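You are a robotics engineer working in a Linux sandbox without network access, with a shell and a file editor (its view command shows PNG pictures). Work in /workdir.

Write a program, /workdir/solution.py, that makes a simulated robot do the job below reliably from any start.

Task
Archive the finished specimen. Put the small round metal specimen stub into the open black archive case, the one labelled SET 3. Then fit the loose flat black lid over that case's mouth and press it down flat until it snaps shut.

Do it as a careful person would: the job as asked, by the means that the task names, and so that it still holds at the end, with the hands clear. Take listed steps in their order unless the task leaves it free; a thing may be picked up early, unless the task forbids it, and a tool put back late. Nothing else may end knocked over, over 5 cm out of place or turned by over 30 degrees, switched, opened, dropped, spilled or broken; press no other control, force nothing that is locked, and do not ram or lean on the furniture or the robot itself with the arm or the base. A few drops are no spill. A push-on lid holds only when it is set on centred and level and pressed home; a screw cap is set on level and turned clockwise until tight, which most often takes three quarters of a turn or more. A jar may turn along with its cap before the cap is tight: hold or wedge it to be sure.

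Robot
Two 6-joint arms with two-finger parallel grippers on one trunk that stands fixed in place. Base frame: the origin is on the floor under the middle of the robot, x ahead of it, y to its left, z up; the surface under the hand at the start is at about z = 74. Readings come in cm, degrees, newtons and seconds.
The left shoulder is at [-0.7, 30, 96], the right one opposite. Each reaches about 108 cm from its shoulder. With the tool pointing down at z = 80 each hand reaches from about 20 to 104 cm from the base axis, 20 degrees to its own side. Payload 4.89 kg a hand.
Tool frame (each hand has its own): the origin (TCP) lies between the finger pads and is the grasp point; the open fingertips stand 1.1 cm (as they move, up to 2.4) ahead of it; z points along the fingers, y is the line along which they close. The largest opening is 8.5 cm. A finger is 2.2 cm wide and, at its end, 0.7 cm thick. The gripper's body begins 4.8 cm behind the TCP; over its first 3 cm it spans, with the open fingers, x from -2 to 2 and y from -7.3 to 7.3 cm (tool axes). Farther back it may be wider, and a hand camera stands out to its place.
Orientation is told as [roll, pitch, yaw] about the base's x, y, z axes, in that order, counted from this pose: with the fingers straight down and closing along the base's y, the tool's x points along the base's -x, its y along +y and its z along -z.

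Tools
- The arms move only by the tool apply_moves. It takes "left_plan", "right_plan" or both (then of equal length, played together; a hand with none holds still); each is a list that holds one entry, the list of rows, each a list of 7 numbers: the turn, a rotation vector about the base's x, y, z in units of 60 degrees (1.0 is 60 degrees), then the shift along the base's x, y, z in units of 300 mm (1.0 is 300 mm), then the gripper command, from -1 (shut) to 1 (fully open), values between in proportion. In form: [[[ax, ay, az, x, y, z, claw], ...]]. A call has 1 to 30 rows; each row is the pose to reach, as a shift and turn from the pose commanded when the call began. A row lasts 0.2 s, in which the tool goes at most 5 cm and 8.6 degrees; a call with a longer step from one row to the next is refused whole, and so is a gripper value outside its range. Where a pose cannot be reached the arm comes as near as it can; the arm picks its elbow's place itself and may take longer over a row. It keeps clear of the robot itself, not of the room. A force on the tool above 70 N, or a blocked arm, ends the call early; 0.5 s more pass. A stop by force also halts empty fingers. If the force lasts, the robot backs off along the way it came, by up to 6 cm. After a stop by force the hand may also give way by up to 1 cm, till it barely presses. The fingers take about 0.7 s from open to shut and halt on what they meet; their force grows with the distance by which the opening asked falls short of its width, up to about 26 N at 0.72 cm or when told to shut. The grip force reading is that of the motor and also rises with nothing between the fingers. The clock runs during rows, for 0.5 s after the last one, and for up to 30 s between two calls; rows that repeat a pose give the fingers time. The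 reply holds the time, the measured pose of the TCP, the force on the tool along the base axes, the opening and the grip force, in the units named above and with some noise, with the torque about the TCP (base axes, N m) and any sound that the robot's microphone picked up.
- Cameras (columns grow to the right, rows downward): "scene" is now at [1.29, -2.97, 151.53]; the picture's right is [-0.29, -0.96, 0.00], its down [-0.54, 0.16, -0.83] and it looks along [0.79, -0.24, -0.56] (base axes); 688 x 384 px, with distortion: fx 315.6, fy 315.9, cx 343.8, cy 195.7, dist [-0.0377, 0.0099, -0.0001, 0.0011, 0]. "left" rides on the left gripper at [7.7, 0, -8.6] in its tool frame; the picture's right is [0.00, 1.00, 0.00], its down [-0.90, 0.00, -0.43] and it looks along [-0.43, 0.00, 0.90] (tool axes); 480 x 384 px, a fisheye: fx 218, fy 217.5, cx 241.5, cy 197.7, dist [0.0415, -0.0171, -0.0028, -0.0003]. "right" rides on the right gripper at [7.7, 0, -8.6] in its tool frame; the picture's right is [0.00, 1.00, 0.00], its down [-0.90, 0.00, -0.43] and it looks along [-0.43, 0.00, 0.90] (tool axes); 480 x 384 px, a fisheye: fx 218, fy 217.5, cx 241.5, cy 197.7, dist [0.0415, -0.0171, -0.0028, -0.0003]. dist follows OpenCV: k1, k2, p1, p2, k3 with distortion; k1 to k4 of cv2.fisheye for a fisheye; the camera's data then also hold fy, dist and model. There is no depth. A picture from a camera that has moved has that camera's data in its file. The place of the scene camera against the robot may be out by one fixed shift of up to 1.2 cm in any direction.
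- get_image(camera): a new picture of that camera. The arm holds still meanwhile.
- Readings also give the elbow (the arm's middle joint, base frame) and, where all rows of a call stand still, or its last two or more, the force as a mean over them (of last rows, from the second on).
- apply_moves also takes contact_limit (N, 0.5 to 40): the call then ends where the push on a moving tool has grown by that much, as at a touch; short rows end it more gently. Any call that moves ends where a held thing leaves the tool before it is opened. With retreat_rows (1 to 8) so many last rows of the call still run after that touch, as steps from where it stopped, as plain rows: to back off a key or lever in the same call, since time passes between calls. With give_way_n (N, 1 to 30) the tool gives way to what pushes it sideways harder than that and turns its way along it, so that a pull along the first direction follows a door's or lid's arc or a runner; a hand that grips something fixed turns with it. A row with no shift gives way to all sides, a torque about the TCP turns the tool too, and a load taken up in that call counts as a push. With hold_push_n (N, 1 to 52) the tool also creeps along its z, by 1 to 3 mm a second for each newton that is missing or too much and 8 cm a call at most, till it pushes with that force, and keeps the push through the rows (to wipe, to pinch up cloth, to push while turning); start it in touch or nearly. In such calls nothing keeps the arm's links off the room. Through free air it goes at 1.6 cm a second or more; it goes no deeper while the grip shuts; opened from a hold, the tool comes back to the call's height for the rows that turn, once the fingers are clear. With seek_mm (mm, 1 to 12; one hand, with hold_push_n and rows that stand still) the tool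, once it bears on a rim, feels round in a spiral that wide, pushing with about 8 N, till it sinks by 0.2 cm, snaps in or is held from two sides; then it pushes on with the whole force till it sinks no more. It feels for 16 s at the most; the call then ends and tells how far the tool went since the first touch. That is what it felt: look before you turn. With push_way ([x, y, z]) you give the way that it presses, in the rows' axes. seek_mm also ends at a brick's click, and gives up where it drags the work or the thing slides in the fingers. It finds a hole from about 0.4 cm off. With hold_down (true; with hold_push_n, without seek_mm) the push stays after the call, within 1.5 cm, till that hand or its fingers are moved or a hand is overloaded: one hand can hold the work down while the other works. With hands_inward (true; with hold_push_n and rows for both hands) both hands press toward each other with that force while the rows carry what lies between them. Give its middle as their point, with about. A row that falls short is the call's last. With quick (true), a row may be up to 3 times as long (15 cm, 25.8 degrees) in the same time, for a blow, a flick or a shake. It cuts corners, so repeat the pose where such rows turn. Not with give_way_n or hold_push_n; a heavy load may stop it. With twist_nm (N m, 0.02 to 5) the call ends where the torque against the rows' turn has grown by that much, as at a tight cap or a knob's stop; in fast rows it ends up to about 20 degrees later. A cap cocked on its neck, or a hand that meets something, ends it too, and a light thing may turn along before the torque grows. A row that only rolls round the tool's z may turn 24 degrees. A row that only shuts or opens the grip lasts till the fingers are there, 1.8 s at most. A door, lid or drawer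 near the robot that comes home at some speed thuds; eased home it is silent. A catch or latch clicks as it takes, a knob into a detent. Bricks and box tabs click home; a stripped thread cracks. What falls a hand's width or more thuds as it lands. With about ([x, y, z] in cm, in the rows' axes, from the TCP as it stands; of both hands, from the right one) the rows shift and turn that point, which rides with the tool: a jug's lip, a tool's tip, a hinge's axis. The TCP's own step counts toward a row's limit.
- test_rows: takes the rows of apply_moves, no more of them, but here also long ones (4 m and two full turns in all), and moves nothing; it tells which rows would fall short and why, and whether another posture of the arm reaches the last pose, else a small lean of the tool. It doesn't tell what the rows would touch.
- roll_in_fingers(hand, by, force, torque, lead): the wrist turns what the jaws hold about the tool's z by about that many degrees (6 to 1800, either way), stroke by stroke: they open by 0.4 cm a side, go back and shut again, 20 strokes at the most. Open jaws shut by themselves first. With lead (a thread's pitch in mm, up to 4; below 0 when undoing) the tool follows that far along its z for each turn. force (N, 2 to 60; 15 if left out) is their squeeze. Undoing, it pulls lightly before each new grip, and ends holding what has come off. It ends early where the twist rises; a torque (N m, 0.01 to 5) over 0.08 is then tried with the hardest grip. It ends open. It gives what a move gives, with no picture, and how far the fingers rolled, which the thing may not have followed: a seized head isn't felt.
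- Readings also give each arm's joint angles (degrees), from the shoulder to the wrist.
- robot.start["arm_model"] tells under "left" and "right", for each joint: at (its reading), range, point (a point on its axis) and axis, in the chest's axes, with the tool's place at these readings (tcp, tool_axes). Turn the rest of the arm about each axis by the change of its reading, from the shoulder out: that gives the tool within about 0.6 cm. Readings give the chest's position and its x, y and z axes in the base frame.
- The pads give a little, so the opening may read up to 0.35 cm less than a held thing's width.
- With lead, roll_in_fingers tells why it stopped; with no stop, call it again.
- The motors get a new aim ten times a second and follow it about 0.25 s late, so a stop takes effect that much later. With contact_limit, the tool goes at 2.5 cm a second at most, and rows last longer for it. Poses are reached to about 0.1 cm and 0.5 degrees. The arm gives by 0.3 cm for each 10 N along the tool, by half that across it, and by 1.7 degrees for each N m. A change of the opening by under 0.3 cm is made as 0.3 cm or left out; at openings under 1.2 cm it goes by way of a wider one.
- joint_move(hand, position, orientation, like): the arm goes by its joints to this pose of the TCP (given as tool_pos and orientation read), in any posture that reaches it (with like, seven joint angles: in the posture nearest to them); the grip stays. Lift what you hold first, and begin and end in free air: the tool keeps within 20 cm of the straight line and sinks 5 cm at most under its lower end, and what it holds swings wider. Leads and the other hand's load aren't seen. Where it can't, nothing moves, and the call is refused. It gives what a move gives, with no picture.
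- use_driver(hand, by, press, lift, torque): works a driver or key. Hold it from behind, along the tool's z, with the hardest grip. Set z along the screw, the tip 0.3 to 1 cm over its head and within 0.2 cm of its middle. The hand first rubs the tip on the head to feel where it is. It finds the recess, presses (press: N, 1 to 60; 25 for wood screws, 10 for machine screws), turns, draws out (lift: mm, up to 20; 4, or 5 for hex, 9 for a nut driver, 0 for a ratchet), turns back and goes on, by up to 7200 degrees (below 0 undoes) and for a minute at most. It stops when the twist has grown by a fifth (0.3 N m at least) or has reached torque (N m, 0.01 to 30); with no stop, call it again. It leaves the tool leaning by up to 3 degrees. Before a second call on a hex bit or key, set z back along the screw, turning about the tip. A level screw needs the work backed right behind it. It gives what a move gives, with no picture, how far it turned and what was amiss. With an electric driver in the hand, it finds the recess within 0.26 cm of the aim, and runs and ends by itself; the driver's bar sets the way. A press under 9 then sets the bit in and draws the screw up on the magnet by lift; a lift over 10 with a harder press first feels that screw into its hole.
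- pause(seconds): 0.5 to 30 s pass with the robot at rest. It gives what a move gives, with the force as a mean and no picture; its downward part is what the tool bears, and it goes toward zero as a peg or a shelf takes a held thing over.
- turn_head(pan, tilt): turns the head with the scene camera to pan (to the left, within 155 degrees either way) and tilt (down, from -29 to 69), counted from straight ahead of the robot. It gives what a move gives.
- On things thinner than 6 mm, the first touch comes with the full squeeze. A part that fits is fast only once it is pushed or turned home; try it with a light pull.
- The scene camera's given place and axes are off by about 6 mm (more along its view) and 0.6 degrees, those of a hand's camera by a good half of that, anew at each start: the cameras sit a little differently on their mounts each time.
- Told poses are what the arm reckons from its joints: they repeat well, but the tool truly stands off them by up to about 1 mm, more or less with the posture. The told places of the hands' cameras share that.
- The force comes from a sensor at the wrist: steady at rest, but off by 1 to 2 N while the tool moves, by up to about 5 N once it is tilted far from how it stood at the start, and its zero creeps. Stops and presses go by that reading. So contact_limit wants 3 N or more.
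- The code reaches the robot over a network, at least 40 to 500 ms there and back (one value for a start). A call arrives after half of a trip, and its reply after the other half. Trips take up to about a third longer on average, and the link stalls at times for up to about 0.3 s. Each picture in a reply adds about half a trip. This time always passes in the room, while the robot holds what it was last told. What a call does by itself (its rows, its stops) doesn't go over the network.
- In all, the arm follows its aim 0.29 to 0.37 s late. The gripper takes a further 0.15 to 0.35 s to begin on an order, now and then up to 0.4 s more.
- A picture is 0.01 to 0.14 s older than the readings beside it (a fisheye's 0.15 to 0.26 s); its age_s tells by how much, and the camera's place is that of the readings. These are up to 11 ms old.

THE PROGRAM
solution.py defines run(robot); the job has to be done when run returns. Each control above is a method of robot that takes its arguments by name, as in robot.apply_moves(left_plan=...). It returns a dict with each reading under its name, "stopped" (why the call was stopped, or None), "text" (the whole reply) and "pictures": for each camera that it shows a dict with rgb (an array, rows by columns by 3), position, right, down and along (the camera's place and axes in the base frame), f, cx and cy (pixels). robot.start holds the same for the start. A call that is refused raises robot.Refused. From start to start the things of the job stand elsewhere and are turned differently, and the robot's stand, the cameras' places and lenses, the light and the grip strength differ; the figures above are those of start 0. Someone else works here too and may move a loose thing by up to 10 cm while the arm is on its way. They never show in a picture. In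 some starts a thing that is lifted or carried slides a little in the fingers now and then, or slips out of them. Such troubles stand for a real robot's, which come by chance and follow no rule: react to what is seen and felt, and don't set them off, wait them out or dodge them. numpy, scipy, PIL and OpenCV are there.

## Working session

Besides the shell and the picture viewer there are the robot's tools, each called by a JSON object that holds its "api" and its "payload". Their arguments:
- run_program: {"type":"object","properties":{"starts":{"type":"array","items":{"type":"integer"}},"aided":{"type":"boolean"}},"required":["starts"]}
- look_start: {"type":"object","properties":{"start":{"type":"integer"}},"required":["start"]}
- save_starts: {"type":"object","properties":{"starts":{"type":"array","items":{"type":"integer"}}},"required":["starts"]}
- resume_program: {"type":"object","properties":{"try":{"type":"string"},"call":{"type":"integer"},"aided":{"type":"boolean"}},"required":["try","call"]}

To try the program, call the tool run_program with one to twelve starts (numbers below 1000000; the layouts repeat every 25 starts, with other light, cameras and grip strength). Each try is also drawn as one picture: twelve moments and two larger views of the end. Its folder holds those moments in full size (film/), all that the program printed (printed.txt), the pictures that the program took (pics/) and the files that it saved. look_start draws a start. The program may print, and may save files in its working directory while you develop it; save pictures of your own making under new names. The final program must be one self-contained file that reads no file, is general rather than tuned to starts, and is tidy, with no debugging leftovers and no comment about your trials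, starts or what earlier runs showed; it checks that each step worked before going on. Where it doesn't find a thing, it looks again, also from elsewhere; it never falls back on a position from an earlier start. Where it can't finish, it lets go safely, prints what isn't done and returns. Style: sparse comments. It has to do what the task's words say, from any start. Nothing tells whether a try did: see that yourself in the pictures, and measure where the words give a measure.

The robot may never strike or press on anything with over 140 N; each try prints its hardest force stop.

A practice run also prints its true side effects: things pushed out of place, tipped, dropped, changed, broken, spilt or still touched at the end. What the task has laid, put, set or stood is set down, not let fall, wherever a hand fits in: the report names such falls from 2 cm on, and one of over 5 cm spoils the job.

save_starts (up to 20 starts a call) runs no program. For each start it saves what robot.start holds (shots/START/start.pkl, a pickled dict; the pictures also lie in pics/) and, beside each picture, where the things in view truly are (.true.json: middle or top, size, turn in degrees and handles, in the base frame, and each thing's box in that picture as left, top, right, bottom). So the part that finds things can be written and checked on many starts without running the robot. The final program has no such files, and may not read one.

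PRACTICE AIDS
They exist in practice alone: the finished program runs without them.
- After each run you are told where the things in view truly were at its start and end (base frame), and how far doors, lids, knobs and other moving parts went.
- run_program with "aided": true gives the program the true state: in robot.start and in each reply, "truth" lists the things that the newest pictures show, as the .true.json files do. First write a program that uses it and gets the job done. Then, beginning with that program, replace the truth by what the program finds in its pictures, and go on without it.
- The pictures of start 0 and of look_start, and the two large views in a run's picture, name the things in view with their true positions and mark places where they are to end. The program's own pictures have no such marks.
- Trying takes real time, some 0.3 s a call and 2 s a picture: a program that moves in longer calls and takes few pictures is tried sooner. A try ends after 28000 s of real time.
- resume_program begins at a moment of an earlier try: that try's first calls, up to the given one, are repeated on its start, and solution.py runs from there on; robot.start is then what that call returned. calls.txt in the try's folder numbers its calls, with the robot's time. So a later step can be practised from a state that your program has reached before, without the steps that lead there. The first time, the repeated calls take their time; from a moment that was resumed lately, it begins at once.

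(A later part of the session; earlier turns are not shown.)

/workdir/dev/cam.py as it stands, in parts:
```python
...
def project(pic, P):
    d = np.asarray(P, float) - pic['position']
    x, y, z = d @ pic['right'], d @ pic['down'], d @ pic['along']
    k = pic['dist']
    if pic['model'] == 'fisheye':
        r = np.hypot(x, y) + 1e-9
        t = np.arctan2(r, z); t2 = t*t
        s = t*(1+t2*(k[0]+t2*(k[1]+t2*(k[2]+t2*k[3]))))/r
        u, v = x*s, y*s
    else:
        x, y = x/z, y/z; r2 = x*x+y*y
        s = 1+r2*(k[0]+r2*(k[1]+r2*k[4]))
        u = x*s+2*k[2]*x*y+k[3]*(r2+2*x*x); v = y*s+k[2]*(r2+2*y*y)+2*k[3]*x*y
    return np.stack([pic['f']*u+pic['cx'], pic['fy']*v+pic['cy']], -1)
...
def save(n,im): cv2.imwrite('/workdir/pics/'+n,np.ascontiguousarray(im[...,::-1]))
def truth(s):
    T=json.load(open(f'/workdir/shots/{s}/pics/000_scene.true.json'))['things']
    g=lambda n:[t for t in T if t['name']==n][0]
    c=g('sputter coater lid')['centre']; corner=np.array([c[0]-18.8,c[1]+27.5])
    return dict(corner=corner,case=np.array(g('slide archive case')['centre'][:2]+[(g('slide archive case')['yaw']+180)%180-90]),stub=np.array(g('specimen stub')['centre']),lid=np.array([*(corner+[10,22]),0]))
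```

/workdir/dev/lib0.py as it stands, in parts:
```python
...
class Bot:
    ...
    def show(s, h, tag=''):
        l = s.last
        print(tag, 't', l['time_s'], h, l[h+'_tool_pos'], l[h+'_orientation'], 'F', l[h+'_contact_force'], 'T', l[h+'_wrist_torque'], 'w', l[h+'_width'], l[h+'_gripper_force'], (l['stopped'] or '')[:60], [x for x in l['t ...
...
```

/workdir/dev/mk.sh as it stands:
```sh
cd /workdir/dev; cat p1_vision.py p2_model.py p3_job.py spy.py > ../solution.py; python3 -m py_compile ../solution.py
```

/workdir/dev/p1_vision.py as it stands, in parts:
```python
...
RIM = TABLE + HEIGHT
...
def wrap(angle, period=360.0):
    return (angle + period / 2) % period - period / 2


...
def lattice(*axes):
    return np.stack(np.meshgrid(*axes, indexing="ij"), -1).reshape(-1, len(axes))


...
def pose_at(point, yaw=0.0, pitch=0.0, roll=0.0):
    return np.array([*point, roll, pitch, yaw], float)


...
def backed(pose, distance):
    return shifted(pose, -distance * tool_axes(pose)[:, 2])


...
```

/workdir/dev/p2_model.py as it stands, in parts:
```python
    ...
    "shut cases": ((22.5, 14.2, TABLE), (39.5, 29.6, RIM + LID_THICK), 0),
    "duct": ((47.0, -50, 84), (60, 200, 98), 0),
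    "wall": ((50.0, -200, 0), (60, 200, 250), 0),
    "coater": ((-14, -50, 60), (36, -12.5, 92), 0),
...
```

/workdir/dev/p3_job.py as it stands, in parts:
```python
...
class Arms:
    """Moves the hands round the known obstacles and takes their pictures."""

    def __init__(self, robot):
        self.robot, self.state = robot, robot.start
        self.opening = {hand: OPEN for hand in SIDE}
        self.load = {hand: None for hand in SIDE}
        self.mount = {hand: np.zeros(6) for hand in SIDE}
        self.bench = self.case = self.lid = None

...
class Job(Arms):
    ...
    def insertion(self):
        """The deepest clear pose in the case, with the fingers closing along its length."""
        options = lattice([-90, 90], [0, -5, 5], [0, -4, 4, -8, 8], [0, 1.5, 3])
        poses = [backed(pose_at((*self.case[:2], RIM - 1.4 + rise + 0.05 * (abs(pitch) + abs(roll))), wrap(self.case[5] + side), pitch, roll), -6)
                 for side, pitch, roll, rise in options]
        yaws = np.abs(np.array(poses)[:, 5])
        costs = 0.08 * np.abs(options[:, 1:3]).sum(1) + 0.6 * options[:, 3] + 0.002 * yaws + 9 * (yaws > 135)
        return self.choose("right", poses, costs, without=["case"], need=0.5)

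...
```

View /workdir/pics/o.png

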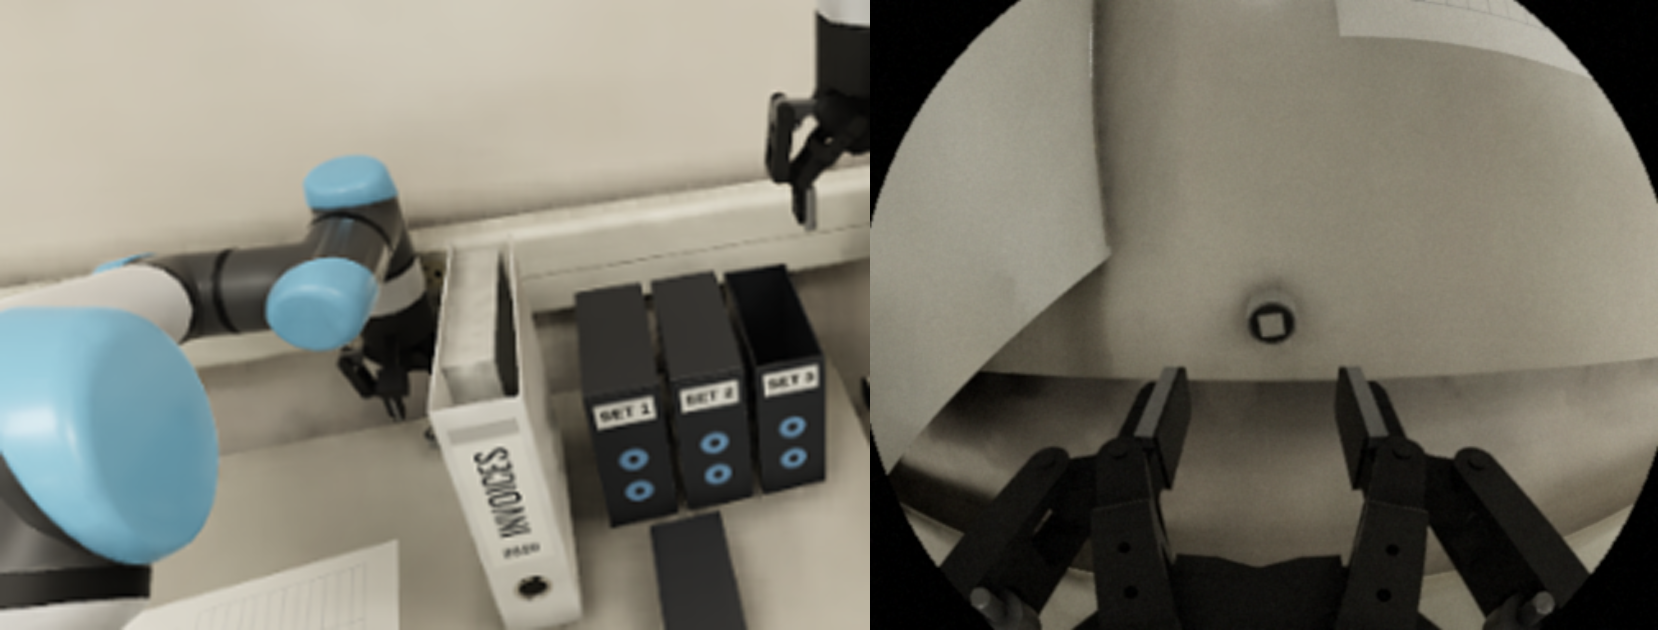

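```bash
cd /workdir/dev; cat > room3.py <<'E'
from cam import *
r=pickle.load(open('../runs/013_start0/rec.pkl','rb'))
P=[r[0][2]['pictures']['scene'],r[0][2]['pictures']['left'],r[4][2]['pictures']['left'],r[19][2]['pictures']['left'],r[10][2]['pictures']['right'],r[12][2]['pictures']['right']]
ims=[]
for p in P:
    # rectify onto the plane x=90: columns y, rows z
    ys=np.arange(60,-40,-1/6); zs=np.arange(110,66,-1/6); Z,Y=np.meshgrid(zs,ys,indexing='ij')
    uv=project(p,np.stack([np.full_like(Y,89),Y,Z],-1)).astype(np.float32)
    im=cv2.remap((255*(p['rgb']/255.)**.7).astype(np.uint8),uv[...,0],uv[...,1],cv2.INTER_CUBIC)
    for z in range(70,110,5):
        rr=int((110-z)*6); im[rr,::12]=(255,0,0); cv2.putText(im,str(z),(0,rr),0,.4,(255,0,0))
    for y in range(-30,60,10): cv2.putText(im,str(y),(int((60-y)*6),10),0,.4,(255,0,0))
    print(p['position']); ims.append(im)
save('o.png',np.vstack([np.hstack(ims[i:i+2]) for i in (0,2,4)]))
E
python3 room3.py
```

```text
[  1.29  -2.97 151.53]
[ 30.13   8.91 132.99]
[ 62.2   30.64 121.63]
[76.57 20.84 91.28]
[ 70.28 -17.35 110.99]
[ 74.8  -14.89 110.15]
```

View /workdir/pics/o.png

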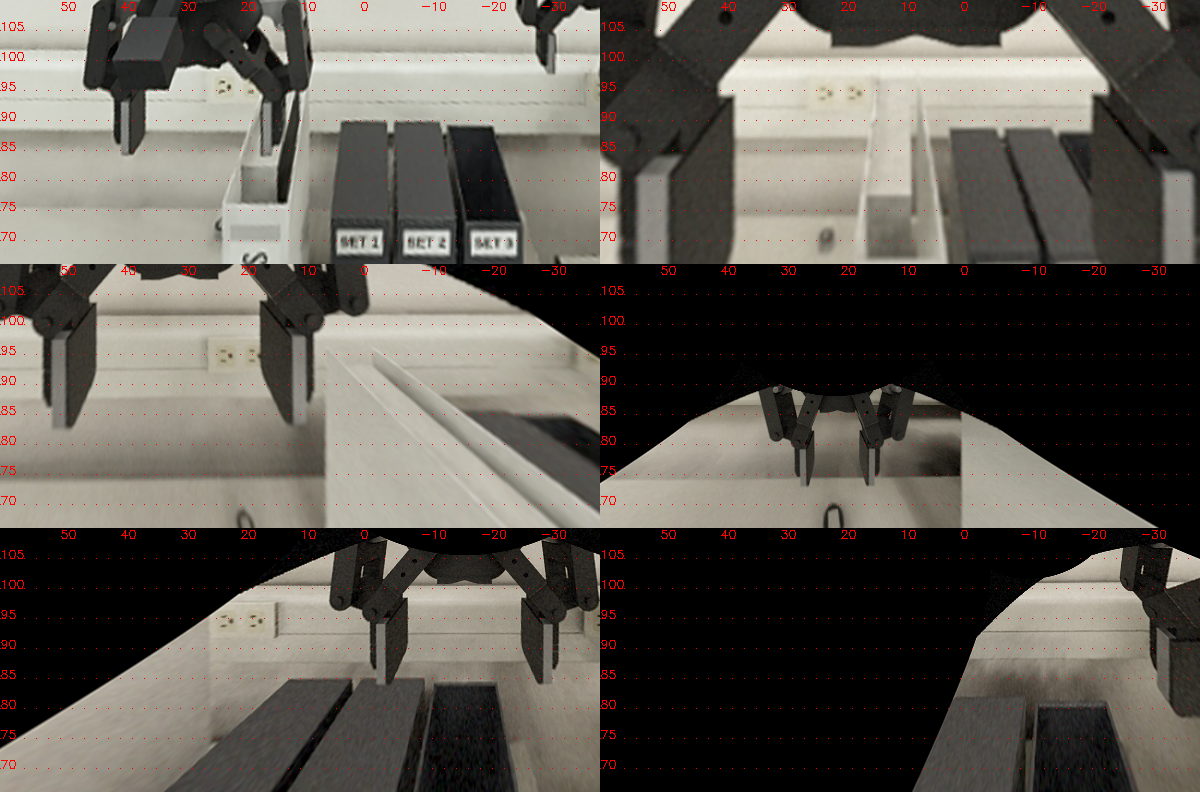

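```bash
cd /workdir/dev; sed -i 's/"duct": ((47.0, -50, 84), (60, 200, 98), 0),/"duct": ((44.0, -50, 87), (60, 200, 98.5), 0),/; s/"wall": ((50.0, -200, 0)/"wall": ((48.5, -200, 0)/' p2_model.py; python3 t2.py; python3 - <<'E'
from cam import *
for s in range(25):
    T=truth(s); print(s, T['corner'], 'stub',np.round(T['stub'][:2]-T['corner'],1), 'case', np.round(T['case']-[*T['corner'],0],1))
E
```

```text
0 L 2.7 [-20. -30.] R -5.0 relay [2.8 2.8] ins [-0.8 -0.8] 0.8 [-4.  0. 90.] lid 4.2 place 0.0 0.6
1 L 2.5 [-20. -90.] R -4.1 relay [2.8 2.8] ins [-0.3  0.7] 1.4 [ 0.  4. 84.] lid 4.2 place 2.4 2.4
2 L 4.2 [-30.   0.] R -5.0 relay [2.8 2.8] ins [-0.3  3.6] 3.6 [ 0.  0. 81.] lid 4.2 place 2.6 3.8
3 L 4.2 [0. 0.] R -5.0 relay [2.8 2.8] ins [8.6 8.6] 8.6 [  0.   0. -57.] lid 4.2 place 9.3 9.3
4 L 5.3 [0. 0.] R -5.0 relay [2.8 2.8] ins [1.5 1.2] 1.5 [  0.   0. -66.] lid 4.2 place 1.8 1.8
5 L 2.7 [-20. -90.] R -1.9 relay [2.8 2.8] ins [-2.5 -2.5] -0.9 [-4.  4. 84.] lid 4.2 place -0.8 -0.8
6 L 4.3 [0. 0.] R -5.0 relay [2.8 2.8] ins [-0.5 -0.5] 1.2 [-4.  0. 90.] lid 4.2 place 0.0 1.0
7 L 3.0 [-30. -60.] R -4.1 relay [2.8 2.8] ins [0.5 4.1] 4.1 [ 0.  0. 61.] lid 3.1 place 4.4 4.4
8 L 1.4 [-20. -60.] R -2.2 relay [2.8 2.8] ins [1.8 1. ] 2.2 [  4.   0. -79.] lid 4.2 place 2.8 2.8
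9 L 8.3 [0. 0.] R -5.0 relay [2.8 2.8] ins [0.8 3.6] 3.6 [ 0.  0. 68.] lid 4.2 place 3.8 3.8
10 L 3.3 [-10. -75.] R -0.5 relay [2.8 2.8] ins [ 0.6 -0.7] 1.2 [  4.   0. -92.] lid 4.2 place 1.0 1.0
11 L 3.5 [  0. -15.] R 2.8 relay [2.8 2.8] ins [-0.6 -0.6] 1.0 [-4.  0. 90.] lid 4.2 place 0.0 0.8
12 L 8.8 [0. 0.] R -3.6 relay [2.8 2.8] ins [5.5 7.6] 7.6 [ 0.  0. 85.] lid 4.2 place 8.2 8.2
13 L 3.5 [-30.   0.] R -5.0 relay [2.8 2.8] ins [8.  9.3] 9.3 [ 0.  0. 74.] lid 3.9 place 9.9 9.9
14 L 11.2 [0. 0.] R -5.0 relay [2.8 2.8] ins [-0.   1.6] 2.2 [-4.  0. 83.] lid 4.2 place 2.0 2.0
15 L 4.1 [-10.   0.] R -5.0 relay [2.8 2.8] ins [11.9  7. ] 11.9 [  0.   0. -80.] lid 4.2 place 11.8 11.8
16 L 9.5 [0. 0.] R -2.7 relay [2.8 2.8] ins [6.2 8.8] 8.8 [ 0.  0. 64.] lid 1.3 place 9.3 12.1
17 L 3.3 [0. 0.] R -5.0 relay [2.8 2.8] ins [0.  3.8] 3.8 [ 0.  0. 92.] lid 4.2 place 2.1 4.7
18 L 3.3 [-20. -60.] R -5.0 relay [2.8 2.8] ins [0.2 3.4] 3.4 [ 0.  0. 61.] lid 2.4 place 3.7 3.7
19 L 3.6 [-20.   0.] R -5.0 relay [2.8 2.8] ins [9.1 9.1] 9.1 [  0.   0. -77.] lid 1.9 place 13.8 13.8
20 L 3.0 [0. 0.] R -5.0 relay [2.8 2.8] ins [8.2 8.2] 8.2 [  0.   0. -50.] lid 1.2 place 9.1 9.1
21 L 9.0 [0. 0.] R -5.0 relay [2.8 2.8] ins [1.  3.5] 3.5 [ 0.  0. 83.] lid 4.2 place 3.8 3.8
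22 L 3.1 [-10. -45.] R 2.9 relay [2.8 2.8] ins [-0.3  0.4] 2.4 [-4. -4. 90.] lid 4.2 place 0.0 2.0
23 L 9.8 [0. 0.] R -5.0 relay [2.8 2.8] ins [5.7 5.7] 5.7 [  0.   0. -17.] lid 1.6 place 6.0 6.0
24 L 6.8 [0. 0.] R -5.0 relay [2.8 2.8] ins [5.5 5.5] 5.5 [  0.   0. -57.] lid 2.1 place 9.9 9.9
0 [ 44. -27.] stub [40.7 48.2] case [31.   9.6  0. ]
1 [ 44. -32.] stub [32.8 44.2] case [29.   5.7 -6. ]
2 [ 54. -32.] stub [41.6 65.3] case [23.8  6.9 -9. ]
3 [ 49. -32.] stub [35.8 73.4] case [10.1  5.1 33. ]
4 [ 44. -27.] stub [34.7 59.9] case [22.5  5.2 24. ]
5 [ 49. -27.] stub [18.7 44.4] case [33.4  2.9 -6. ]
6 [ 54. -27.] stub [35.7 67. ] case [31.   9.6  0. ]
7 [ 49. -32.] stub [38.8 46.5] case [ 18.2   5.  -29. ]
8 [ 44. -37.] stub [40.5 44.2] case [22.   3.1 11. ]
9 [ 54. -32.] stub [31.7 76.1] case [ 18.5   4.3 -22. ]
10 [ 54. -37.] stub [20.6 45.6] case [25.4  2.4 -2. ]
11 [ 49. -27.] stub [ 8.6 46.4] case [31.   9.6  0. ]
12 [ 49. -37.] stub [31.2 58.1] case [14.2  5.3 -5. ]
13 [ 44. -32.] stub [42.3 70.3] case [ 10.    6.8 -16. ]
14 [ 54. -32.] stub [28.8 65.1] case [24.8  4.8 -7. ]
15 [ 44. -37.] stub [37.9 70.1] case [ 7.1  4.5 10. ]
16 [ 44. -37.] stub [30.5 59.2] case [ 10.5   8.8 -26. ]
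17 [ 44. -32.] stub [36.7 73. ] case [21.6  7.5  2. ]
18 [ 49. -27.] stub [37.1 47. ] case [ 17.9   5.6 -29. ]
19 [ 49. -37.] stub [40.3 51.5] case [ 7.8  8.5 13. ]
20 [ 49. -27.] stub [37.  68.6] case [ 9.4  7.3 40. ]
21 [ 44. -32.] stub [31. 65.] case [19.1  4.7 -7. ]
22 [ 49. -32.] stub [10.8 45. ] case [31.   9.6  0. ]
23 [ 54. -27.] stub [30.2 74.4] case [14.2  6.2 73. ]
24 [ 49. -32.] stub [33.2 75.7] case [11.6  8.6 33. ]
```

```bash
cd /workdir/dev; python3 - <<'E'
s=open('p3_job.py').read()
a=s.index('        options = lattice([-90, 90], [0, -5, 5]'); b=s.index('        yaws = np.abs(np.array(poses)')
s=s[:a]+'''        options = lattice([-90, 90], [0, -4, 4, -8, 8, -12, 12], [0, -4, 4, -8, 8], [0, 1.5, 3])
        poses = [backed(pose_at((*self.case[:2], RIM - 3 + rise + 0.05 * (abs(pitch) + abs(roll))), wrap(self.case[5] + side), pitch, roll), -4.4)
                 for side, pitch, roll, rise in options]
'''+s[b:]
s=s.replace('costs = 0.08 * np.abs(options[:, 1:3]).sum(1) + 0.6','costs = 0.1 * np.abs(options[:, 1:3]).sum(1) + 0.6')
open('p3_job.py','w').write(s)
E
bash mk.sh
```

```text
(no output)
```

{"api": "run_program", "payload": {"starts": [0,3,11]}}

```text
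start 0: the program crashed; ended at 82 s after 36 calls; force stops 0; side effects: none; picture: runs/014_start0/film.png
truly, at the start (base frame, cm): specimen stub middle [84.7, 21.2, 74.9], turned 99.0 degrees; slide archive case middle [75.0, -17.4, 83.2], turned -90.0 degrees; sputter coater lid middle [62.8, -54.5, 115.4], turned to -0.0 degrees (shut 0.0, open 88.0); sputter coater power switch middle [44.3, -45.0, 88.5], turned to -0.0 degrees (shut 0.0, open 36.0); slide archive case lid middle [75.0, -9.2, 92.7], turned -90.0 degrees; slide archive case lid middle [75.0, -1.0, 92.7], turned -90.0 degrees
truly, at the end (base frame, cm): specimen stub middle [56.6, 15.9, 74.9], turned 100.0 degrees; slide archive case middle [75.0, -17.4, 83.2], turned -90.0 degrees; filament box middle [54.0, -5.0, 75.7], turned 0.0 degrees; slide archive case lid middle [54.0, -5.0, 77.8], turned -90.0 degrees; ring binder middle [69.0, 9.5, 88.5], turned -90.0 degrees; printed sheet middle [59.0, 37.0, 74.0], its own corners [[49.7, 22.0, 74.1], [71.2, 24.2, 74.0], [68.3, 52.0, 74.0], [46.8, 49.7, 74.0]], 100% lying open; slide archive case middle [75.0, -1.0, 83.2], turned -90.0 degrees; long carton middle [58.5, 26.0, 50.5], turned -90.0 degrees; slide archive case lid middle [75.0, -1.0, 92.7], turned -90.0 degrees; plastic tower top drawer middle [65.7, 26.0, 49.6], slid to 0.0 (shut 0.0, open 26.0); slide archive case middle [75.0, -9.2, 83.2], turned -90.0 degrees; slide archive case lid middle [75.0, -9.2, 92.7], turned -90.0 degrees
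truly, parts that move: sputter coater lid turns from 0 (shut) to 88 (open) degrees: -0 at the start, -0 to -0 on the way, -0 at the end; sputter coater power switch turns from 0 (shut) to 36 (open) degrees: -0 at the start, -0 to -0 on the way, -0 at the end; plastic tower top drawer slides from 0 (shut) to 260 (open) mm: 0 at the start, 0 to 0 on the way, 0 at the end
Traceback (most recent call last):
  File "solution.py", line 762, in run
    _run(s)
    ~~~~^^^
  File "solution.py", line 735, in run
    job.store_stub(job.survey())
    ~~~~~~~~~~~~~~^^^^^^^^^^^^^^
  File "solution.py", line 665, in store_stub
    self.pick_stub("right", stub)
    ~~~~~~~~~~~~~~^^^^^^^^^^^^^^^
  File "solution.py", line 607, in pick_stub
    self.grasp(hand, "stub")
    ~~~~~~~~~~^^^^^^^^^^^^^^
  File "solution.py", line 509, in grasp
    raise Mishap(f"the {hand} hand missed the {thing}")
<run_path>.Mishap: the right hand missed the stub

start 3: the program crashed; ended at 138 s after 66 calls; force stops 0; side effects: none; picture: runs/014_start3/film.png
truly, at the start (base frame, cm): specimen stub middle [84.8, 41.4, 74.9], turned -97.0 degrees; slide archive case middle [59.1, -26.9, 83.2], turned 123.0 degrees; sputter coater lid middle [67.8, -59.5, 115.4], turned to -0.0 degrees (shut 0.0, open 88.0); sputter coater power switch middle [49.3, -50.0, 88.5], turned to -0.0 degrees (shut 0.0, open 36.0); slide archive case lid middle [80.0, -14.2, 92.7], turned -90.0 degrees; slide archive case lid middle [80.0, -6.0, 92.7], turned -90.0 degrees; sputter coater timer knob middle [49.7, -62.0, 88.0], turned to 0.0 degrees (shut 0.0, open 180.0); slide archive case middle [80.0, -14.2, 83.2], turned -90.0 degrees; slide archive case lid middle [59.0, -10.0, 77.8],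 turned -90.0 degrees; sputter coater pump button middle [41.7, -53.0, 80.7], slid to -0.0 (shut 0.0, open 0.3); ring binder middle [74.0, 4.5, 88.5], turned -90.0 degrees
truly, at the end (base frame, cm): specimen stub middle [58.7, -27.2, 75.5], turned 112.0 degrees; slide archive case middle [59.2, -27.0, 83.2], turned 123.0 degrees; slide archive case lid middle [59.2, -27.0, 92.7], turned -57.0 degrees; slide archive case lid middle [80.0, -14.2, 92.7], turned -90.0 degrees; sputter coater power switch middle [49.3, -50.0, 88.5], turned to -0.0 degrees (shut 0.0, open 36.0); filament box middle [59.0, -10.0, 75.7], turned 0.0 degrees; slide archive case middle [80.0, -14.2, 83.2], turned -90.0 degrees; slide archive case lid middle [80.0, -6.0, 92.7], turned -90.0 degrees; slide archive case middle [80.0, -6.0, 83.2], turned -90.0 degrees; ring binder middle [74.0, 4.5, 88.5], turned -90.0 degrees; sputter coater pump button middle [41.7, -53.0, 80.7], slid to -0.0 (shut 0.0, open 0.3); sputter coater lid middle [67.8, -59.5, 115.4], turned to -0.0 degrees (shut 0.0, open 88.0); sputter coater timer knob middle [49.7, -62.0, 88.0], turned to 0.0 degrees (shut 0.0, open 180.0); printed sheet middle [64.0, 32.0, 74.0], its own corners [[54.7, 17.0, 74.1], [76.2, 19.2, 74.0], [73.3, 47.0, 74.0], [51.8, 44.7, 74.0]], 100% lying open
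truly, parts that move: sputter coater lid turns from 0 (shut) to 88 (open) degrees: -0 at the start, -0 to -0 on the way, -0 at the end; sputter coater power switch turns from 0 (shut) to 36 (open) degrees: -0 at the start, -0 to -0 on the way, -0 at the end; sputter coater timer knob turns from 0 (shut) to 180 (open) degrees: 0 at the start, 0 to 0 on the way, 0 at the end; sputter coater pump button slides from 0 (shut) to 3 (open) mm: -0 at the start, -0 to -0 on the way, -0 at the end; sputter coater coat button slides from 0 (shut) to 3 (open) mm: -0 at the start, -0 to -0 on the way, -0 at the end; plastic tower top drawer slides from 0 (shut) to 260 (open) mm: 0 at the start, 0 to 0 on the way, 0 at the end
snapped
Traceback (most recent call last):
  File "solution.py", line 762, in run
    _run(s)
    ~~~~^^^
  File "solution.py", line 737, in run
    job.fit_lid()
    ~~~~~~~~~~~^^
  File "solution.py", line 730, in fit_lid
    self.move("right", shifted(self.pose("right"), 6 * UP))
    ~~~~~~~~~^^^^^^^^^^^^^^^^^^^^^^^^^^^^^^^^^^^^^^^^^^^^^^
  File "solution.py", line 477, in move
    raise Mishap(f"the {hand} arm did not get where it was sent")
<run_path>.Mishap: the right arm did not get where it was sent

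start 11: the program crashed; ended at 112 s after 53 calls; force stops 0; side effects: none; picture: runs/014_start11/film.png
truly, at the start (base frame, cm): specimen stub middle [57.6, 19.4, 74.9], turned 45.0 degrees; slide archive case middle [80.0, -17.4, 83.2], turned -90.0 degrees; sputter coater lid middle [67.8, -54.5, 115.4], turned to -0.0 degrees (shut 0.0, open 88.0); sputter coater power switch middle [49.3, -45.0, 88.5], turned to -0.0 degrees (shut 0.0, open 36.0); ring binder middle [74.0, 9.5, 88.5], turned -90.0 degrees; slide archive case lid middle [80.0, -9.2, 92.7], turned -90.0 degrees; sputter coater timer knob middle [49.7, -57.0, 88.0], turned to 0.0 degrees (shut 0.0, open 180.0); slide archive case lid middle [80.0, -1.0, 92.7], turned -90.0 degrees; sputter coater pump button middle [41.7, -48.0, 80.7], slid to -0.0 (shut 0.0, open 0.3); slide archive case lid middle [59.0, -5.0, 77.8], turned -90.0 degrees
truly, at the end (base frame, cm): specimen stub middle [73.1, -16.0, 75.5], turned -90.0 degrees; slide archive case middle [80.1, -17.5, 83.2], turned -90.0 degrees; slide archive case lid middle [80.5, -17.4, 92.7], turned -90.0 degrees; slide archive case lid middle [79.9, -9.2, 92.7], turned -90.0 degrees; slide archive case lid middle [80.0, -1.0, 92.7], turned -90.0 degrees; slide archive case middle [79.9, -9.2, 83.2], turned -90.0 degrees; slide archive case middle [80.0, -1.0, 83.2], turned -90.0 degrees; ring binder middle [74.0, 9.5, 88.5], turned -90.0 degrees; filament box middle [59.0, -5.0, 75.7], turned 0.0 degrees; printed sheet middle [64.0, 37.0, 74.0], its own corners [[54.7, 22.0, 74.1], [76.2, 24.2, 74.0], [73.3, 52.0, 74.0], [51.8, 49.7, 74.0]], 100% lying open
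truly, parts that move: sputter coater lid turns from 0 (shut) to 88 (open) degrees: -0 at the start, -0 to -0 on the way, -0 at the end; sputter coater power switch turns from 0 (shut) to 36 (open) degrees: -0 at the start, -0 to -0 on the way, -0 at the end; sputter coater timer knob turns from 0 (shut) to 180 (open) degrees: 0 at the start, 0 to 0 on the way, 0 at the end; sputter coater pump button slides from 0 (shut) to 3 (open) mm: -0 at the start, -0 to -0 on the way, -0 at the end; plastic tower top drawer slides from 0 (shut) to 260 (open) mm: 0 at the start, 0 to 0 on the way, 0 at the end
Traceback (most recent call last):
  File "solution.py", line 762, in run
    _run(s)
    ~~~~^^^
  File "solution.py", line 737, in run
    job.fit_lid()
    ~~~~~~~~~~~^^
  File "solution.py", line 730, in fit_lid
    self.move("right", shifted(self.pose("right"), 6 * UP))
    ~~~~~~~~~^^^^^^^^^^^^^^^^^^^^^^^^^^^^^^^^^^^^^^^^^^^^^^
  File "solution.py", line 477, in move
    raise Mishap(f"the {hand} arm did not get where it was sent")
<run_path>.Mishap: the right arm did not get where it was sent
```

```bash
cd /workdir; ls runs
```

```text
002_start1
004_start4
005_start4
006_start4
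007_start4
008_start4
009_start4
012_start4
013_start0
014_start0
014_start11
014_start3
```

```bash
cd /workdir/runs; tail -n +14 014_start0/log.txt | grep -v '^ *File\|^    [a-z~^]' | cut -c1-220; echo ======; tail -n +14 014_start3/log.txt | cut -c1-220| head -72
```

```text
   #12 image right
   #13 t26.8  r [74.67, -17.41, 101.38] [0.1, -0.1, -0.1] w8.52 g0.1 F[-0.6, -0.3, 0.1]   
   #14 t31.5  r [74.71, -12.43, 101.46] [0.1, 0.0, 90.2] w8.52 g0.0 F[-0.2, -0.3, -0.4]   
   #15 image right
faces [ 74.68 -17.43  92.4    0.    -0.     0.12] [ 74.99 -17.11  92.4   -0.    -0.     0.27] [ 74.93 -17.64  92.4    0.     0.     0.48]
calibrated [ 74.96 -17.4   92.4   -0.    -0.    -0.41] [-0.07  0.21  0.37  0.18  0.16  0.61]
spot stub [84.6 20.9  0. ] 0.73
   #16 t37.6  r [55.91, -21.35, 115.94] [-0.2, -0.2, 0.2] w8.52 g0.1 F[-0.2, 0.3, -0.4]   
   #17 t39.5  l [69.78, 30.64, 113.03] [-0.2, 0.2, 0.4] w5.24 g0.0 F[-0.5, 0.5, 0.0]   
   #18 t43.1  l [82.21, 22.31, 82.53] [0.1, -20.2, -29.9] w5.24 g0.1 F[-1.0, 0.2, -0.3]   
   #19 image left
stub near [84.47 21.23 74.9 ] 0.99
   #20 t44.6  l [82.82, 22.05, 79.93] [0.1, -20.1, -29.9] w5.24 g0.1 F[-1.3, 0.3, -0.6]   
   #21 t47.1  l [83.85, 21.7, 76.98] [0.0, -19.7, -30.2] w5.24 g0.0 F[-1.1, -0.5, -0.4] ['contact_limit']  
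   #22 t48.7  l [83.85, 21.7, 76.99] [0.0, -19.7, -30.2] w2.44 g25.9 F[-0.8, -0.4, -0.4]   
   #23 t50.1  l [83.84, 21.59, 78.88] [0.1, -20.3, -29.8] w2.44 g26.0 F[-0.9, 0.0, -0.3]   
   #24 t53.3  l [65.03, 24.63, 79.03] [0.1, -20.0, -30.2] w2.44 g25.4 F[-0.3, -0.5, -0.8]   
   #25 t56.3  l [49.37, 15.18, 78.89] [-0.3, -20.3, -30.0] w2.44 g25.3 F[-0.6, -0.1, -0.8]   
   #26 t60.2  l [49.34, 15.03, 76.99] [-0.2, -20.3, -30.0] w2.44 g26.0 F[-0.9, -0.6, -0.6] ['contact_limit'] stopped in row 16 (left hand): the force on the tool changed by as much as was asked; the commanded pose now l 
   #27 t61.8  l [49.34, 15.03, 76.99] [-0.3, -20.3, -30.0] w4.48 g0.1 F[-1.0, -0.2, -0.7]   
   #28 t63.5  l [47.52, 16.08, 82.66] [-0.3, -20.3, -30.0] w4.48 g0.0 F[-0.4, -0.1, -1.5]   
   #29 t67.6  l [55.99, 44.79, 113.99] [0.1, -0.2, 0.3] w4.48 g0.1 F[0.7, 0.1, -0.4]   
   #30 t69.2  r [55.92, -21.34, 115.94] [-0.3, -0.2, 0.2] w5.24 g0.0 F[-0.1, 0.0, 0.1]   
   #31 t71.2  r [46.99, -11.33, 115.95] [-0.3, -0.2, 0.2] w5.24 g0.1 F[0.1, -0.1, 0.4]   
   #32 t75.4  r [49.98, 14.72, 82.7] [-0.2, -0.1, 0.2] w5.24 g0.0 F[-0.4, -0.2, -0.1]   
   #33 image right
stub near [50.09 14.46 74.9 ] 0.99
   #34 t77.1  r [50.13, 14.43, 79.87] [0.3, -0.2, -0.3] w5.24 g0.2 F[-0.2, -0.1, 0.2]   
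   #35 t79.7  r [50.1, 14.46, 76.72] [0.0, 0.4, 0.2] w5.2 g0.1 F[-0.6, -0.3, -0.3] ['contact_limit']  
   #36 t81.9  r [50.1, 14.46, 76.72] [0.0, 0.4, 0.2] w0.0 g20.0 F[-0.6, -0.3, -0.2]   
Traceback (most recent call last):
<run_path>.Mishap: the right hand missed the stub

======
   #12 image right
   #13 t25.2  r [58.77, -27.15, 101.44] [-0.1, -0.1, 32.5] w8.52 g0.1 F[0.1, 0.0, 0.1]   
   #14 t29.9  r [56.05, -22.97, 101.42] [-0.2, 0.0, 122.5] w8.52 g0.1 F[0.0, -0.1, -0.2]   
   #15 image right
faces [ 58.75 -27.15  92.4   -0.    -0.    32.54] [ 59.07 -26.69  92.4    0.    -0.    32.62] [ 59.11 -27.14  92.4    0.    -0.    32.92]
calibrated [ 59.09 -26.86  92.4   -0.    -0.    33.3 ] [ 0.02  0.31 -0.3   0.04  0.11 -0.18]
spot stub [84.5 41.3  0. ] 0.9
   #16 t37.1  r [61.1, -26.07, 115.92] [0.3, 0.1, 0.1] w8.52 g0.0 F[-0.3, 0.0, -0.3]   
   #17 t38.8  l [74.79, 25.31, 113.01] [0.0, 0.0, 0.0] w5.24 g0.1 F[1.0, -0.5, 0.1]   
   #18 t42.3  l [84.47, 41.3, 82.68] [0.0, 0.0, 0.0] w5.24 g0.1 F[0.4, -0.5, 0.3]   
   #19 image left
stub near [84.18 41.49 74.9 ] 0.99
   #20 t43.8  l [84.19, 41.49, 79.87] [0.0, 0.0, 0.0] w5.24 g0.1 F[0.2, -1.5, 0.3]   
   #21 t46.0  l [84.26, 41.49, 76.82] [0.0, 0.0, 0.0] w5.24 g0.0 F[0.5, -1.4, 0.2] ['contact_limit']  
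   #22 t47.8  l [84.25, 41.49, 76.83] [0.0, 0.0, 0.0] w2.45 g42.7 F[0.7, -1.2, 0.3]   
   #23 t49.0  l [84.13, 41.49, 78.67] [0.0, 0.0, 0.0] w2.45 g42.7 F[0.5, -1.3, -0.5]   
   #24 t53.8  l [58.14, 19.9, 78.71] [0.0, 0.0, 0.0] w2.45 g42.5 F[0.9, -1.5, -0.2]   
   #25 t55.9  l [55.04, 9.89, 78.65] [0.0, 0.0, 0.0] w2.45 g42.9 F[0.4, -0.2, 0.1]   
   #26 t59.6  l [55.08, 9.91, 76.81] [0.0, 0.0, 0.0] w2.45 g42.4 F[0.7, -1.5, 1.2] ['contact_limit'] stopped in row 16 (left hand): the force on the tool changed by as much as was asked; the commanded pose now l 
   #27 t61.1  l [55.08, 9.91, 76.81] [0.0, 0.0, 0.0] w4.49 g0.1 F[0.7, -1.2, 0.2]   
   #28 t62.6  l [55.07, 9.9, 82.82] [0.0, 0.0, 0.0] w4.49 g0.1 F[0.6, -1.1, 0.1]   
   #29 t66.7  l [61.1, 39.9, 113.99] [0.0, 0.0, 0.0] w4.49 g0.1 F[0.7, -0.6, -0.2]   
   #30 t68.4  r [61.1, -26.07, 115.92] [0.3, 0.1, 0.1] w5.24 g0.1 F[0.2, 0.0, 0.0]   
   #31 t70.3  r [52.06, -16.06, 115.95] [0.1, -0.1, 0.1] w5.24 g0.1 F[-0.1, 0.4, 0.3]   
   #32 t74.4  r [55.11, 9.92, 82.65] [-0.1, 0.1, 0.1] w5.24 g0.0 F[-0.3, 0.0, -0.1]   
   #33 image right
stub near [55.58  9.92 74.9 ] 0.99
   #34 t75.9  r [55.64, 9.86, 79.91] [-0.1, 0.2, 0.1] w5.24 g0.0 F[-0.1, 0.1, -0.3]   
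   #35 t78.5  r [55.54, 9.87, 76.76] [-0.2, -0.3, -0.4] w5.24 g0.2 F[0.1, 0.1, -0.1] ['contact_limit']  
   #36 t80.2  r [55.54, 9.86, 76.78] [-0.2, -0.4, -0.4] w2.45 g43.0 F[-0.2, 0.2, 0.2]   
   #37 t81.5  r [55.57, 9.97, 78.68] [0.4, 0.1, 0.1] w2.45 g42.6 F[-0.2, 0.3, -0.5]   
   #38 t86.2  r [52.1, -16.08, 99.94] [0.4, 0.1, 0.1] w2.45 g42.9 F[0.0, 0.2, -0.7]   
   #39 t89.7  r [59.13, -26.9, 99.84] [0.0, 0.1, -56.8] w2.45 g42.6 F[-0.1, 0.7, -0.6]   
   #40 image right
before insertion [ 59.08 -26.85  92.4   -0.     0.    33.21] [ 59.09 -26.86  85.     0.     0.   -56.7 ]
   #41 t91.4  r [59.1, -26.79, 97.41] [0.0, 0.1, -56.7] w2.45 g42.4 F[-0.2, 0.3, -0.3]   
   #42 t97.1  r [58.97, -26.84, 84.98] [0.0, 0.1, -56.7] w2.45 g42.6 F[-0.2, -0.1, -0.2] ['contact_limit']  
   #43 t98.6  r [59.05, -26.85, 85.0] [0.0, 0.1, -56.7] w3.6 g0.0 F[-0.4, 0.2, 0.0]   
   #44 t100.6  r [59.03, -26.84, 97.41] [0.1, 0.1, -56.7] w3.6 g0.0 F[-0.2, 0.2, -0.3]   
   #45 t105.5  r [61.61, -25.23, 102.41] [-0.2, -0.3, 33.0] w3.6 g0.0 F[0.1, 0.6, -0.5]   
   #46 image right
into [ 59.03 -26.86  92.4    0.     0.    33.24]
   #47 t107.7  r [61.61, -25.23, 102.41] [-0.2, -0.3, 33.0] w8.52 g0.2 F[0.1, 0.7, -0.6]   
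   #48 t110.2  r [58.11, -16.1, 102.35] [-0.2, -0.2, 0.1] w8.52 g0.2 F[-1.1, -0.1, 0.0]   
   #49 t112.5  r [60.55, -10.07, 85.12] [0.2, 0.0, 0.1] w8.52 g0.0 F[-0.1, -0.5, -0.1]   
   #50 image right
lid [59.53 -9.97 77.82  0.   -0.    0.09]
   #51 t114.1  r [59.55, -10.02, 80.28] [0.2, 0.1, 0.1] w8.52 g0.1 F[-0.4, 0.0, 0.3]   
   #52 t115.8  r [59.56, -9.93, 79.22] [-0.4, 0.2, 0.1] w8.52 g0.0 F[-1.0, 0.1, -0.2] ['contact_limit']  
   #53 t117.9  r [59.56, -9.94, 79.25] [-0.3, 0.2, 0.1] w7.21 g42.2 F[-0.7, 0.3, 0.0]   
   #54 t119.2  r [59.55, -9.95, 82.16] [0.2, 0.1, 0.1] w7.21 g42.8 F[-0.6, 0.5, -1.2]   
   #55 image right
in hand [-0.53 -0.03 -1.34  0.15 -0.16  0.33]
   #56 t122.5  r [52.12, -16.17, 98.48] [0.0, -0.2, 32.9] w7.21 g42.5 F[-0.4, -0.1, -0.3]   
   #57 t123.8  r [54.34, -17.95, 98.38] [-0.3, 0.2, 33.4] w7.21 g43.1 F[-0.4, 0.9, -0.3]   
   #58 image right
side [ 59.1  -26.89  92.4    0.    -0.    32.57] in hand [-0.52  0.06 -1.51 -0.03 -0.56 -0.17]
   #59 t126.3  r [59.54, -26.6, 97.96] [0.2, -0.1, 33.0] w7.21 g42.4 F[-0.6, 0.3, -0.8]   
   #60 image right
in hand [-0.51  0.01 -1.45  0.04  0.13  0.15]
   #61 t127.8  r [59.63, -26.7, 95.38] [0.3, -0.2, 32.4] w7.21 g42.8 F[-0.6, 0.2, -0.3]   
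   #62 t128.8  r [59.53, -26.7, 95.28] [-0.2, 0.2, 33.0] w7.21 g42.8 F[-0.4, 0.5, -0.7]   
   #63 t132.3  r [59.59, -26.69, 94.28] [-0.2, 0.2, 32.9] w7.21 g42.3 F[-0.7, 0.5, 0.1] ['contact_limit'] stopped in row 14 (right hand): the force on the tool changed by as much as was asked; the commanded pose now  
seat [ 0.02 -0.02 -0.23 -0.2   0.2   0.15]
   #64 t134.2  r [59.56, -26.67, 94.18] [-0.3, 0.1, 32.9] w7.21 g42.3 F[-5.4, -0.6, 25.1] ['hold_push_n']  snap
   #65 t136.1  r [59.66, -26.71, 94.18] [-0.3, 0.1, 32.9] w7.57 g0.0 F[-0.6, 0.2, -0.3]   
   #66 t137.6  r [59.58, -26.68, 99.08] [-0.3, 0.1, 32.9] w7.57 g0.0 F[-0.4, 0.3, -0.4]   
Traceback (most recent call last):
  File "solution.py", line 762, in run
    _run(s)
    ~~~~^^^
  File "solution.py", line 737, in run
```

```bash
cd /workdir/runs; tail -n +9 014_start11/log.txt | cut -c1-220 | head -64
```

```text
bench [ 49.1 -27.9   0. ] 0.42 case [ 80.1 -16.9  92.4   0.    0.    0. ] lid [59.1 -4.9 78.1  0.   0.   0. ] 0.72
   #9 t15.1  r [83.05, -16.89, 102.36] [-0.6, 0.0, -0.1] w8.51 g0.1 F[0.3, 0.2, 0.5]   
   #10 image right
into [ 80.03 -17.56  92.4   -0.    -0.    -0.16]
   #11 t20.4  r [80.1, -22.56, 101.39] [0.1, -0.1, -90.0] w8.51 g0.1 F[-0.1, -0.1, -0.2]   
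   #12 image right
   #13 t25.2  r [80.05, -17.55, 101.41] [0.1, 0.2, 0.1] w8.51 g0.0 F[-0.2, -0.2, 0.0]   
   #14 t29.9  r [80.07, -12.54, 101.42] [0.2, 0.0, 89.8] w8.51 g0.1 F[-0.2, -0.5, -0.4]   
   #15 image right
faces [ 80.03 -17.56  92.4   -0.    -0.    -0.16] [ 79.83 -17.48  92.4    0.    -0.    -0.08] [ 80.15 -17.45  92.4   -0.    -0.     0.18]
calibrated [ 79.98 -17.46  92.4   -0.    -0.    -0.  ] [-0.09  0.05 -0.2   0.04  0.45  0.16]
spot stub [57.7 19.1  0. ] 0.53
   #16 t33.4  l [61.08, 44.09, 114.0] [0.2, 0.2, -0.1] w8.51 g0.1 F[0.0, -0.8, 0.3]   
   #17 t35.1  r [80.08, -12.55, 101.43] [0.2, 0.0, 89.7] w5.25 g0.1 F[0.2, 0.1, -0.1]   
   #18 t40.5  r [58.15, -5.9, 101.43] [-0.1, -10.0, 0.1] w5.25 g0.0 F[0.4, 1.0, -0.2]   
   #19 t43.8  r [56.25, 19.14, 82.79] [-0.1, -10.0, 0.1] w5.25 g0.1 F[0.2, 0.3, 0.1]   
   #20 image right
stub near [57.56 19.37 74.9 ] 0.99
   #21 t45.3  r [56.63, 19.32, 80.02] [0.3, -10.0, 0.0] w5.25 g0.0 F[0.7, 0.6, 0.3]   
   #22 t47.8  r [57.27, 19.31, 76.84] [-0.2, -10.2, -0.3] w5.22 g0.1 F[-0.3, 0.7, 0.4] ['contact_limit']  
   #23 t49.5  r [57.27, 19.3, 76.84] [-0.2, -10.2, -0.3] w2.44 g29.5 F[-0.4, 1.0, 0.4]   
   #24 t50.9  r [57.2, 19.43, 78.88] [0.0, -9.8, 0.1] w2.44 g29.9 F[-0.1, 0.7, -1.0]   
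   #25 t55.1  r [52.1, 0.11, 99.74] [0.0, -9.8, 0.1] w2.44 g29.9 F[0.1, 1.1, -1.0]   
   #26 t60.6  r [78.59, -17.46, 99.75] [-7.9, -0.3, 89.8] w2.44 g29.6 F[-0.1, 1.0, -0.6]   
   #27 image right
before insertion [ 80.03 -17.41  92.4   -0.    -0.    -0.08] [ 80.59 -17.46  85.44  -8.     0.    90.  ]
   #28 t62.3  r [78.97, -17.4, 97.35] [-8.2, 0.2, 90.3] w2.44 g30.2 F[-0.1, 0.3, 0.0]   
   #29 t68.7  r [79.48, -16.86, 86.93] [-8.2, -0.1, 89.9] w2.44 g30.3 F[0.9, 0.7, -0.4] ['contact_limit'] stopped in row 25 (right hand): the arm was blocked (forearm on something outside); the commanded pose is now  
   #30 t70.4  r [79.47, -16.87, 86.95] [-8.2, -0.1, 89.9] w3.59 g0.0 F[0.7, 0.5, -0.1]   thud
   #31 t72.2  r [78.95, -17.42, 97.27] [-8.1, -0.1, 89.9] w3.59 g0.2 F[0.2, 0.5, -0.4]   
   #32 t77.3  r [83.03, -17.44, 102.38] [0.0, 0.1, 0.1] w3.59 g0.0 F[0.4, 0.1, -0.2]   
   #33 image right
into [ 79.98 -17.5   92.4    0.    -0.     0.07]
   #34 t79.5  r [83.03, -17.44, 102.39] [0.0, 0.1, 0.2] w8.51 g0.0 F[0.3, 0.2, -0.2]   
   #35 t81.7  r [70.1, -11.86, 102.39] [0.0, 0.0, -0.4] w8.51 g0.2 F[0.5, 0.2, -0.3]   
   #36 t84.2  r [60.64, -4.95, 85.15] [0.3, 0.0, 0.1] w8.51 g0.1 F[0.2, 0.5, 0.0]   
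   #37 image right
lid [59.04 -5.03 77.9   0.   -0.   -0.  ]
   #38 t85.9  r [59.07, -4.98, 80.2] [-0.1, 0.2, 0.1] w8.51 g0.0 F[0.6, 0.7, 0.2]   
   #39 t87.6  r [58.95, -5.06, 79.25] [-0.3, -0.3, 0.1] w8.51 g0.0 F[0.5, 0.5, 0.4] ['contact_limit']  
   #40 t89.9  r [58.95, -5.07, 79.28] [-0.3, -0.3, 0.1] w7.22 g29.7 F[0.5, 0.6, 0.2]   
   #41 t91.2  r [59.09, -5.02, 82.19] [0.3, 0.1, 0.1] w7.22 g29.6 F[0.4, 0.3, -0.8]   
   #42 image right
in hand [ 0.04  0.01 -1.38  0.02  0.22  0.18]
   #43 t94.2  r [58.1, -5.94, 98.48] [-0.1, 0.0, -0.4] w7.22 g29.8 F[-0.1, 0.0, -0.9]   
   #44 t97.8  r [80.96, -7.5, 98.33] [-0.1, 0.1, 0.1] w7.22 g29.4 F[-0.1, -0.3, -0.6]   
   #45 image right
side [ 79.98 -17.49  92.4   -0.     0.     0.04] in hand [-0.38 -0.06 -0.86 -0.09 -1.63  0.  ]
   #46 t100.2  r [80.33, -17.38, 97.42] [-0.1, 0.1, 0.1] w7.22 g29.6 F[0.0, 0.2, -0.5]   
   #47 image right
in hand [ 0.04 -0.25 -0.54 -0.02 -0.38  0.23]
   #48 t101.8  r [80.37, -17.42, 94.62] [0.3, -0.4, 0.1] w7.22 g29.5 F[0.2, 0.1, -0.2]   
   #49 t104.2  r [80.42, -17.44, 94.2] [0.0, -0.4, 0.1] w7.22 g29.9 F[-0.3, 0.6, -0.4] ['contact_limit'] stopped in row 9 (right hand): the force on the tool changed by as much as was asked; the commanded pose now l 
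seat [ 0.06 -0.01  0.34  0.   -0.4   0.06]
   #50 t106.1  r [80.45, -17.43, 94.17] [-0.2, -0.5, 0.0] w7.22 g29.9 F[-1.6, -0.9, 24.5] ['hold_push_n']  
   #51 t108.0  r [80.45, -17.42, 93.94] [0.7, -0.5, 0.1] w7.22 g30.0 F[-3.1, -2.4, 38.6] ['hold_push_n']  
   #52 t110.4  r [80.55, -17.46, 93.99] [0.6, -0.5, 0.2] w7.58 g0.1 F[-0.2, 0.8, -0.2]   
   #53 t112.0  r [80.4, -17.4, 97.92] [0.2, 0.0, 0.2] w7.58 g0.0 F[0.5, 0.3, -0.7]   
Traceback (most recent call last):
  File "solution.py", line 762, in run
    _run(s)
    ~~~~^^^
  File "solution.py", line 737, in run
    job.fit_lid()
```

```bash
cd /workdir/dev; cat > show.py <<'E'
import sys,pickle,cv2,numpy as np
# show.py run:call[:cam] ...
ims=[]
for a in sys.argv[1:]:
    a=a.split(':'); r=pickle.load(open(f'/workdir/runs/{a[0]}/rec.pkl','rb'))
    for c in a[1].split(','):
        P=r[int(c)][2]['pictures']; p=P[a[2]] if len(a)>2 else list(P.values())[0]
        im=(255*(p['rgb']/255.)**.6).astype(np.uint8)[...,::-1]; im=cv2.resize(im,(600,480),interpolation=cv2.INTER_CUBIC)
        cv2.putText(im,f'{a[0]}:{c}',(2,14),0,.5,(0,255,255)); ims.append(im)
n=3 if len(ims)>4 or len(ims)==3 else 2
while len(ims)%n: ims.append(0*ims[0])
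cv2.imwrite('/workdir/pics/o.png',np.vstack([np.hstack(ims[i:i+n]) for i in range(0,len(ims),n)]))
E
python3 show.py 014_start11:42,45,47 014_start3:55,58,60
```

```text
(no output)
```

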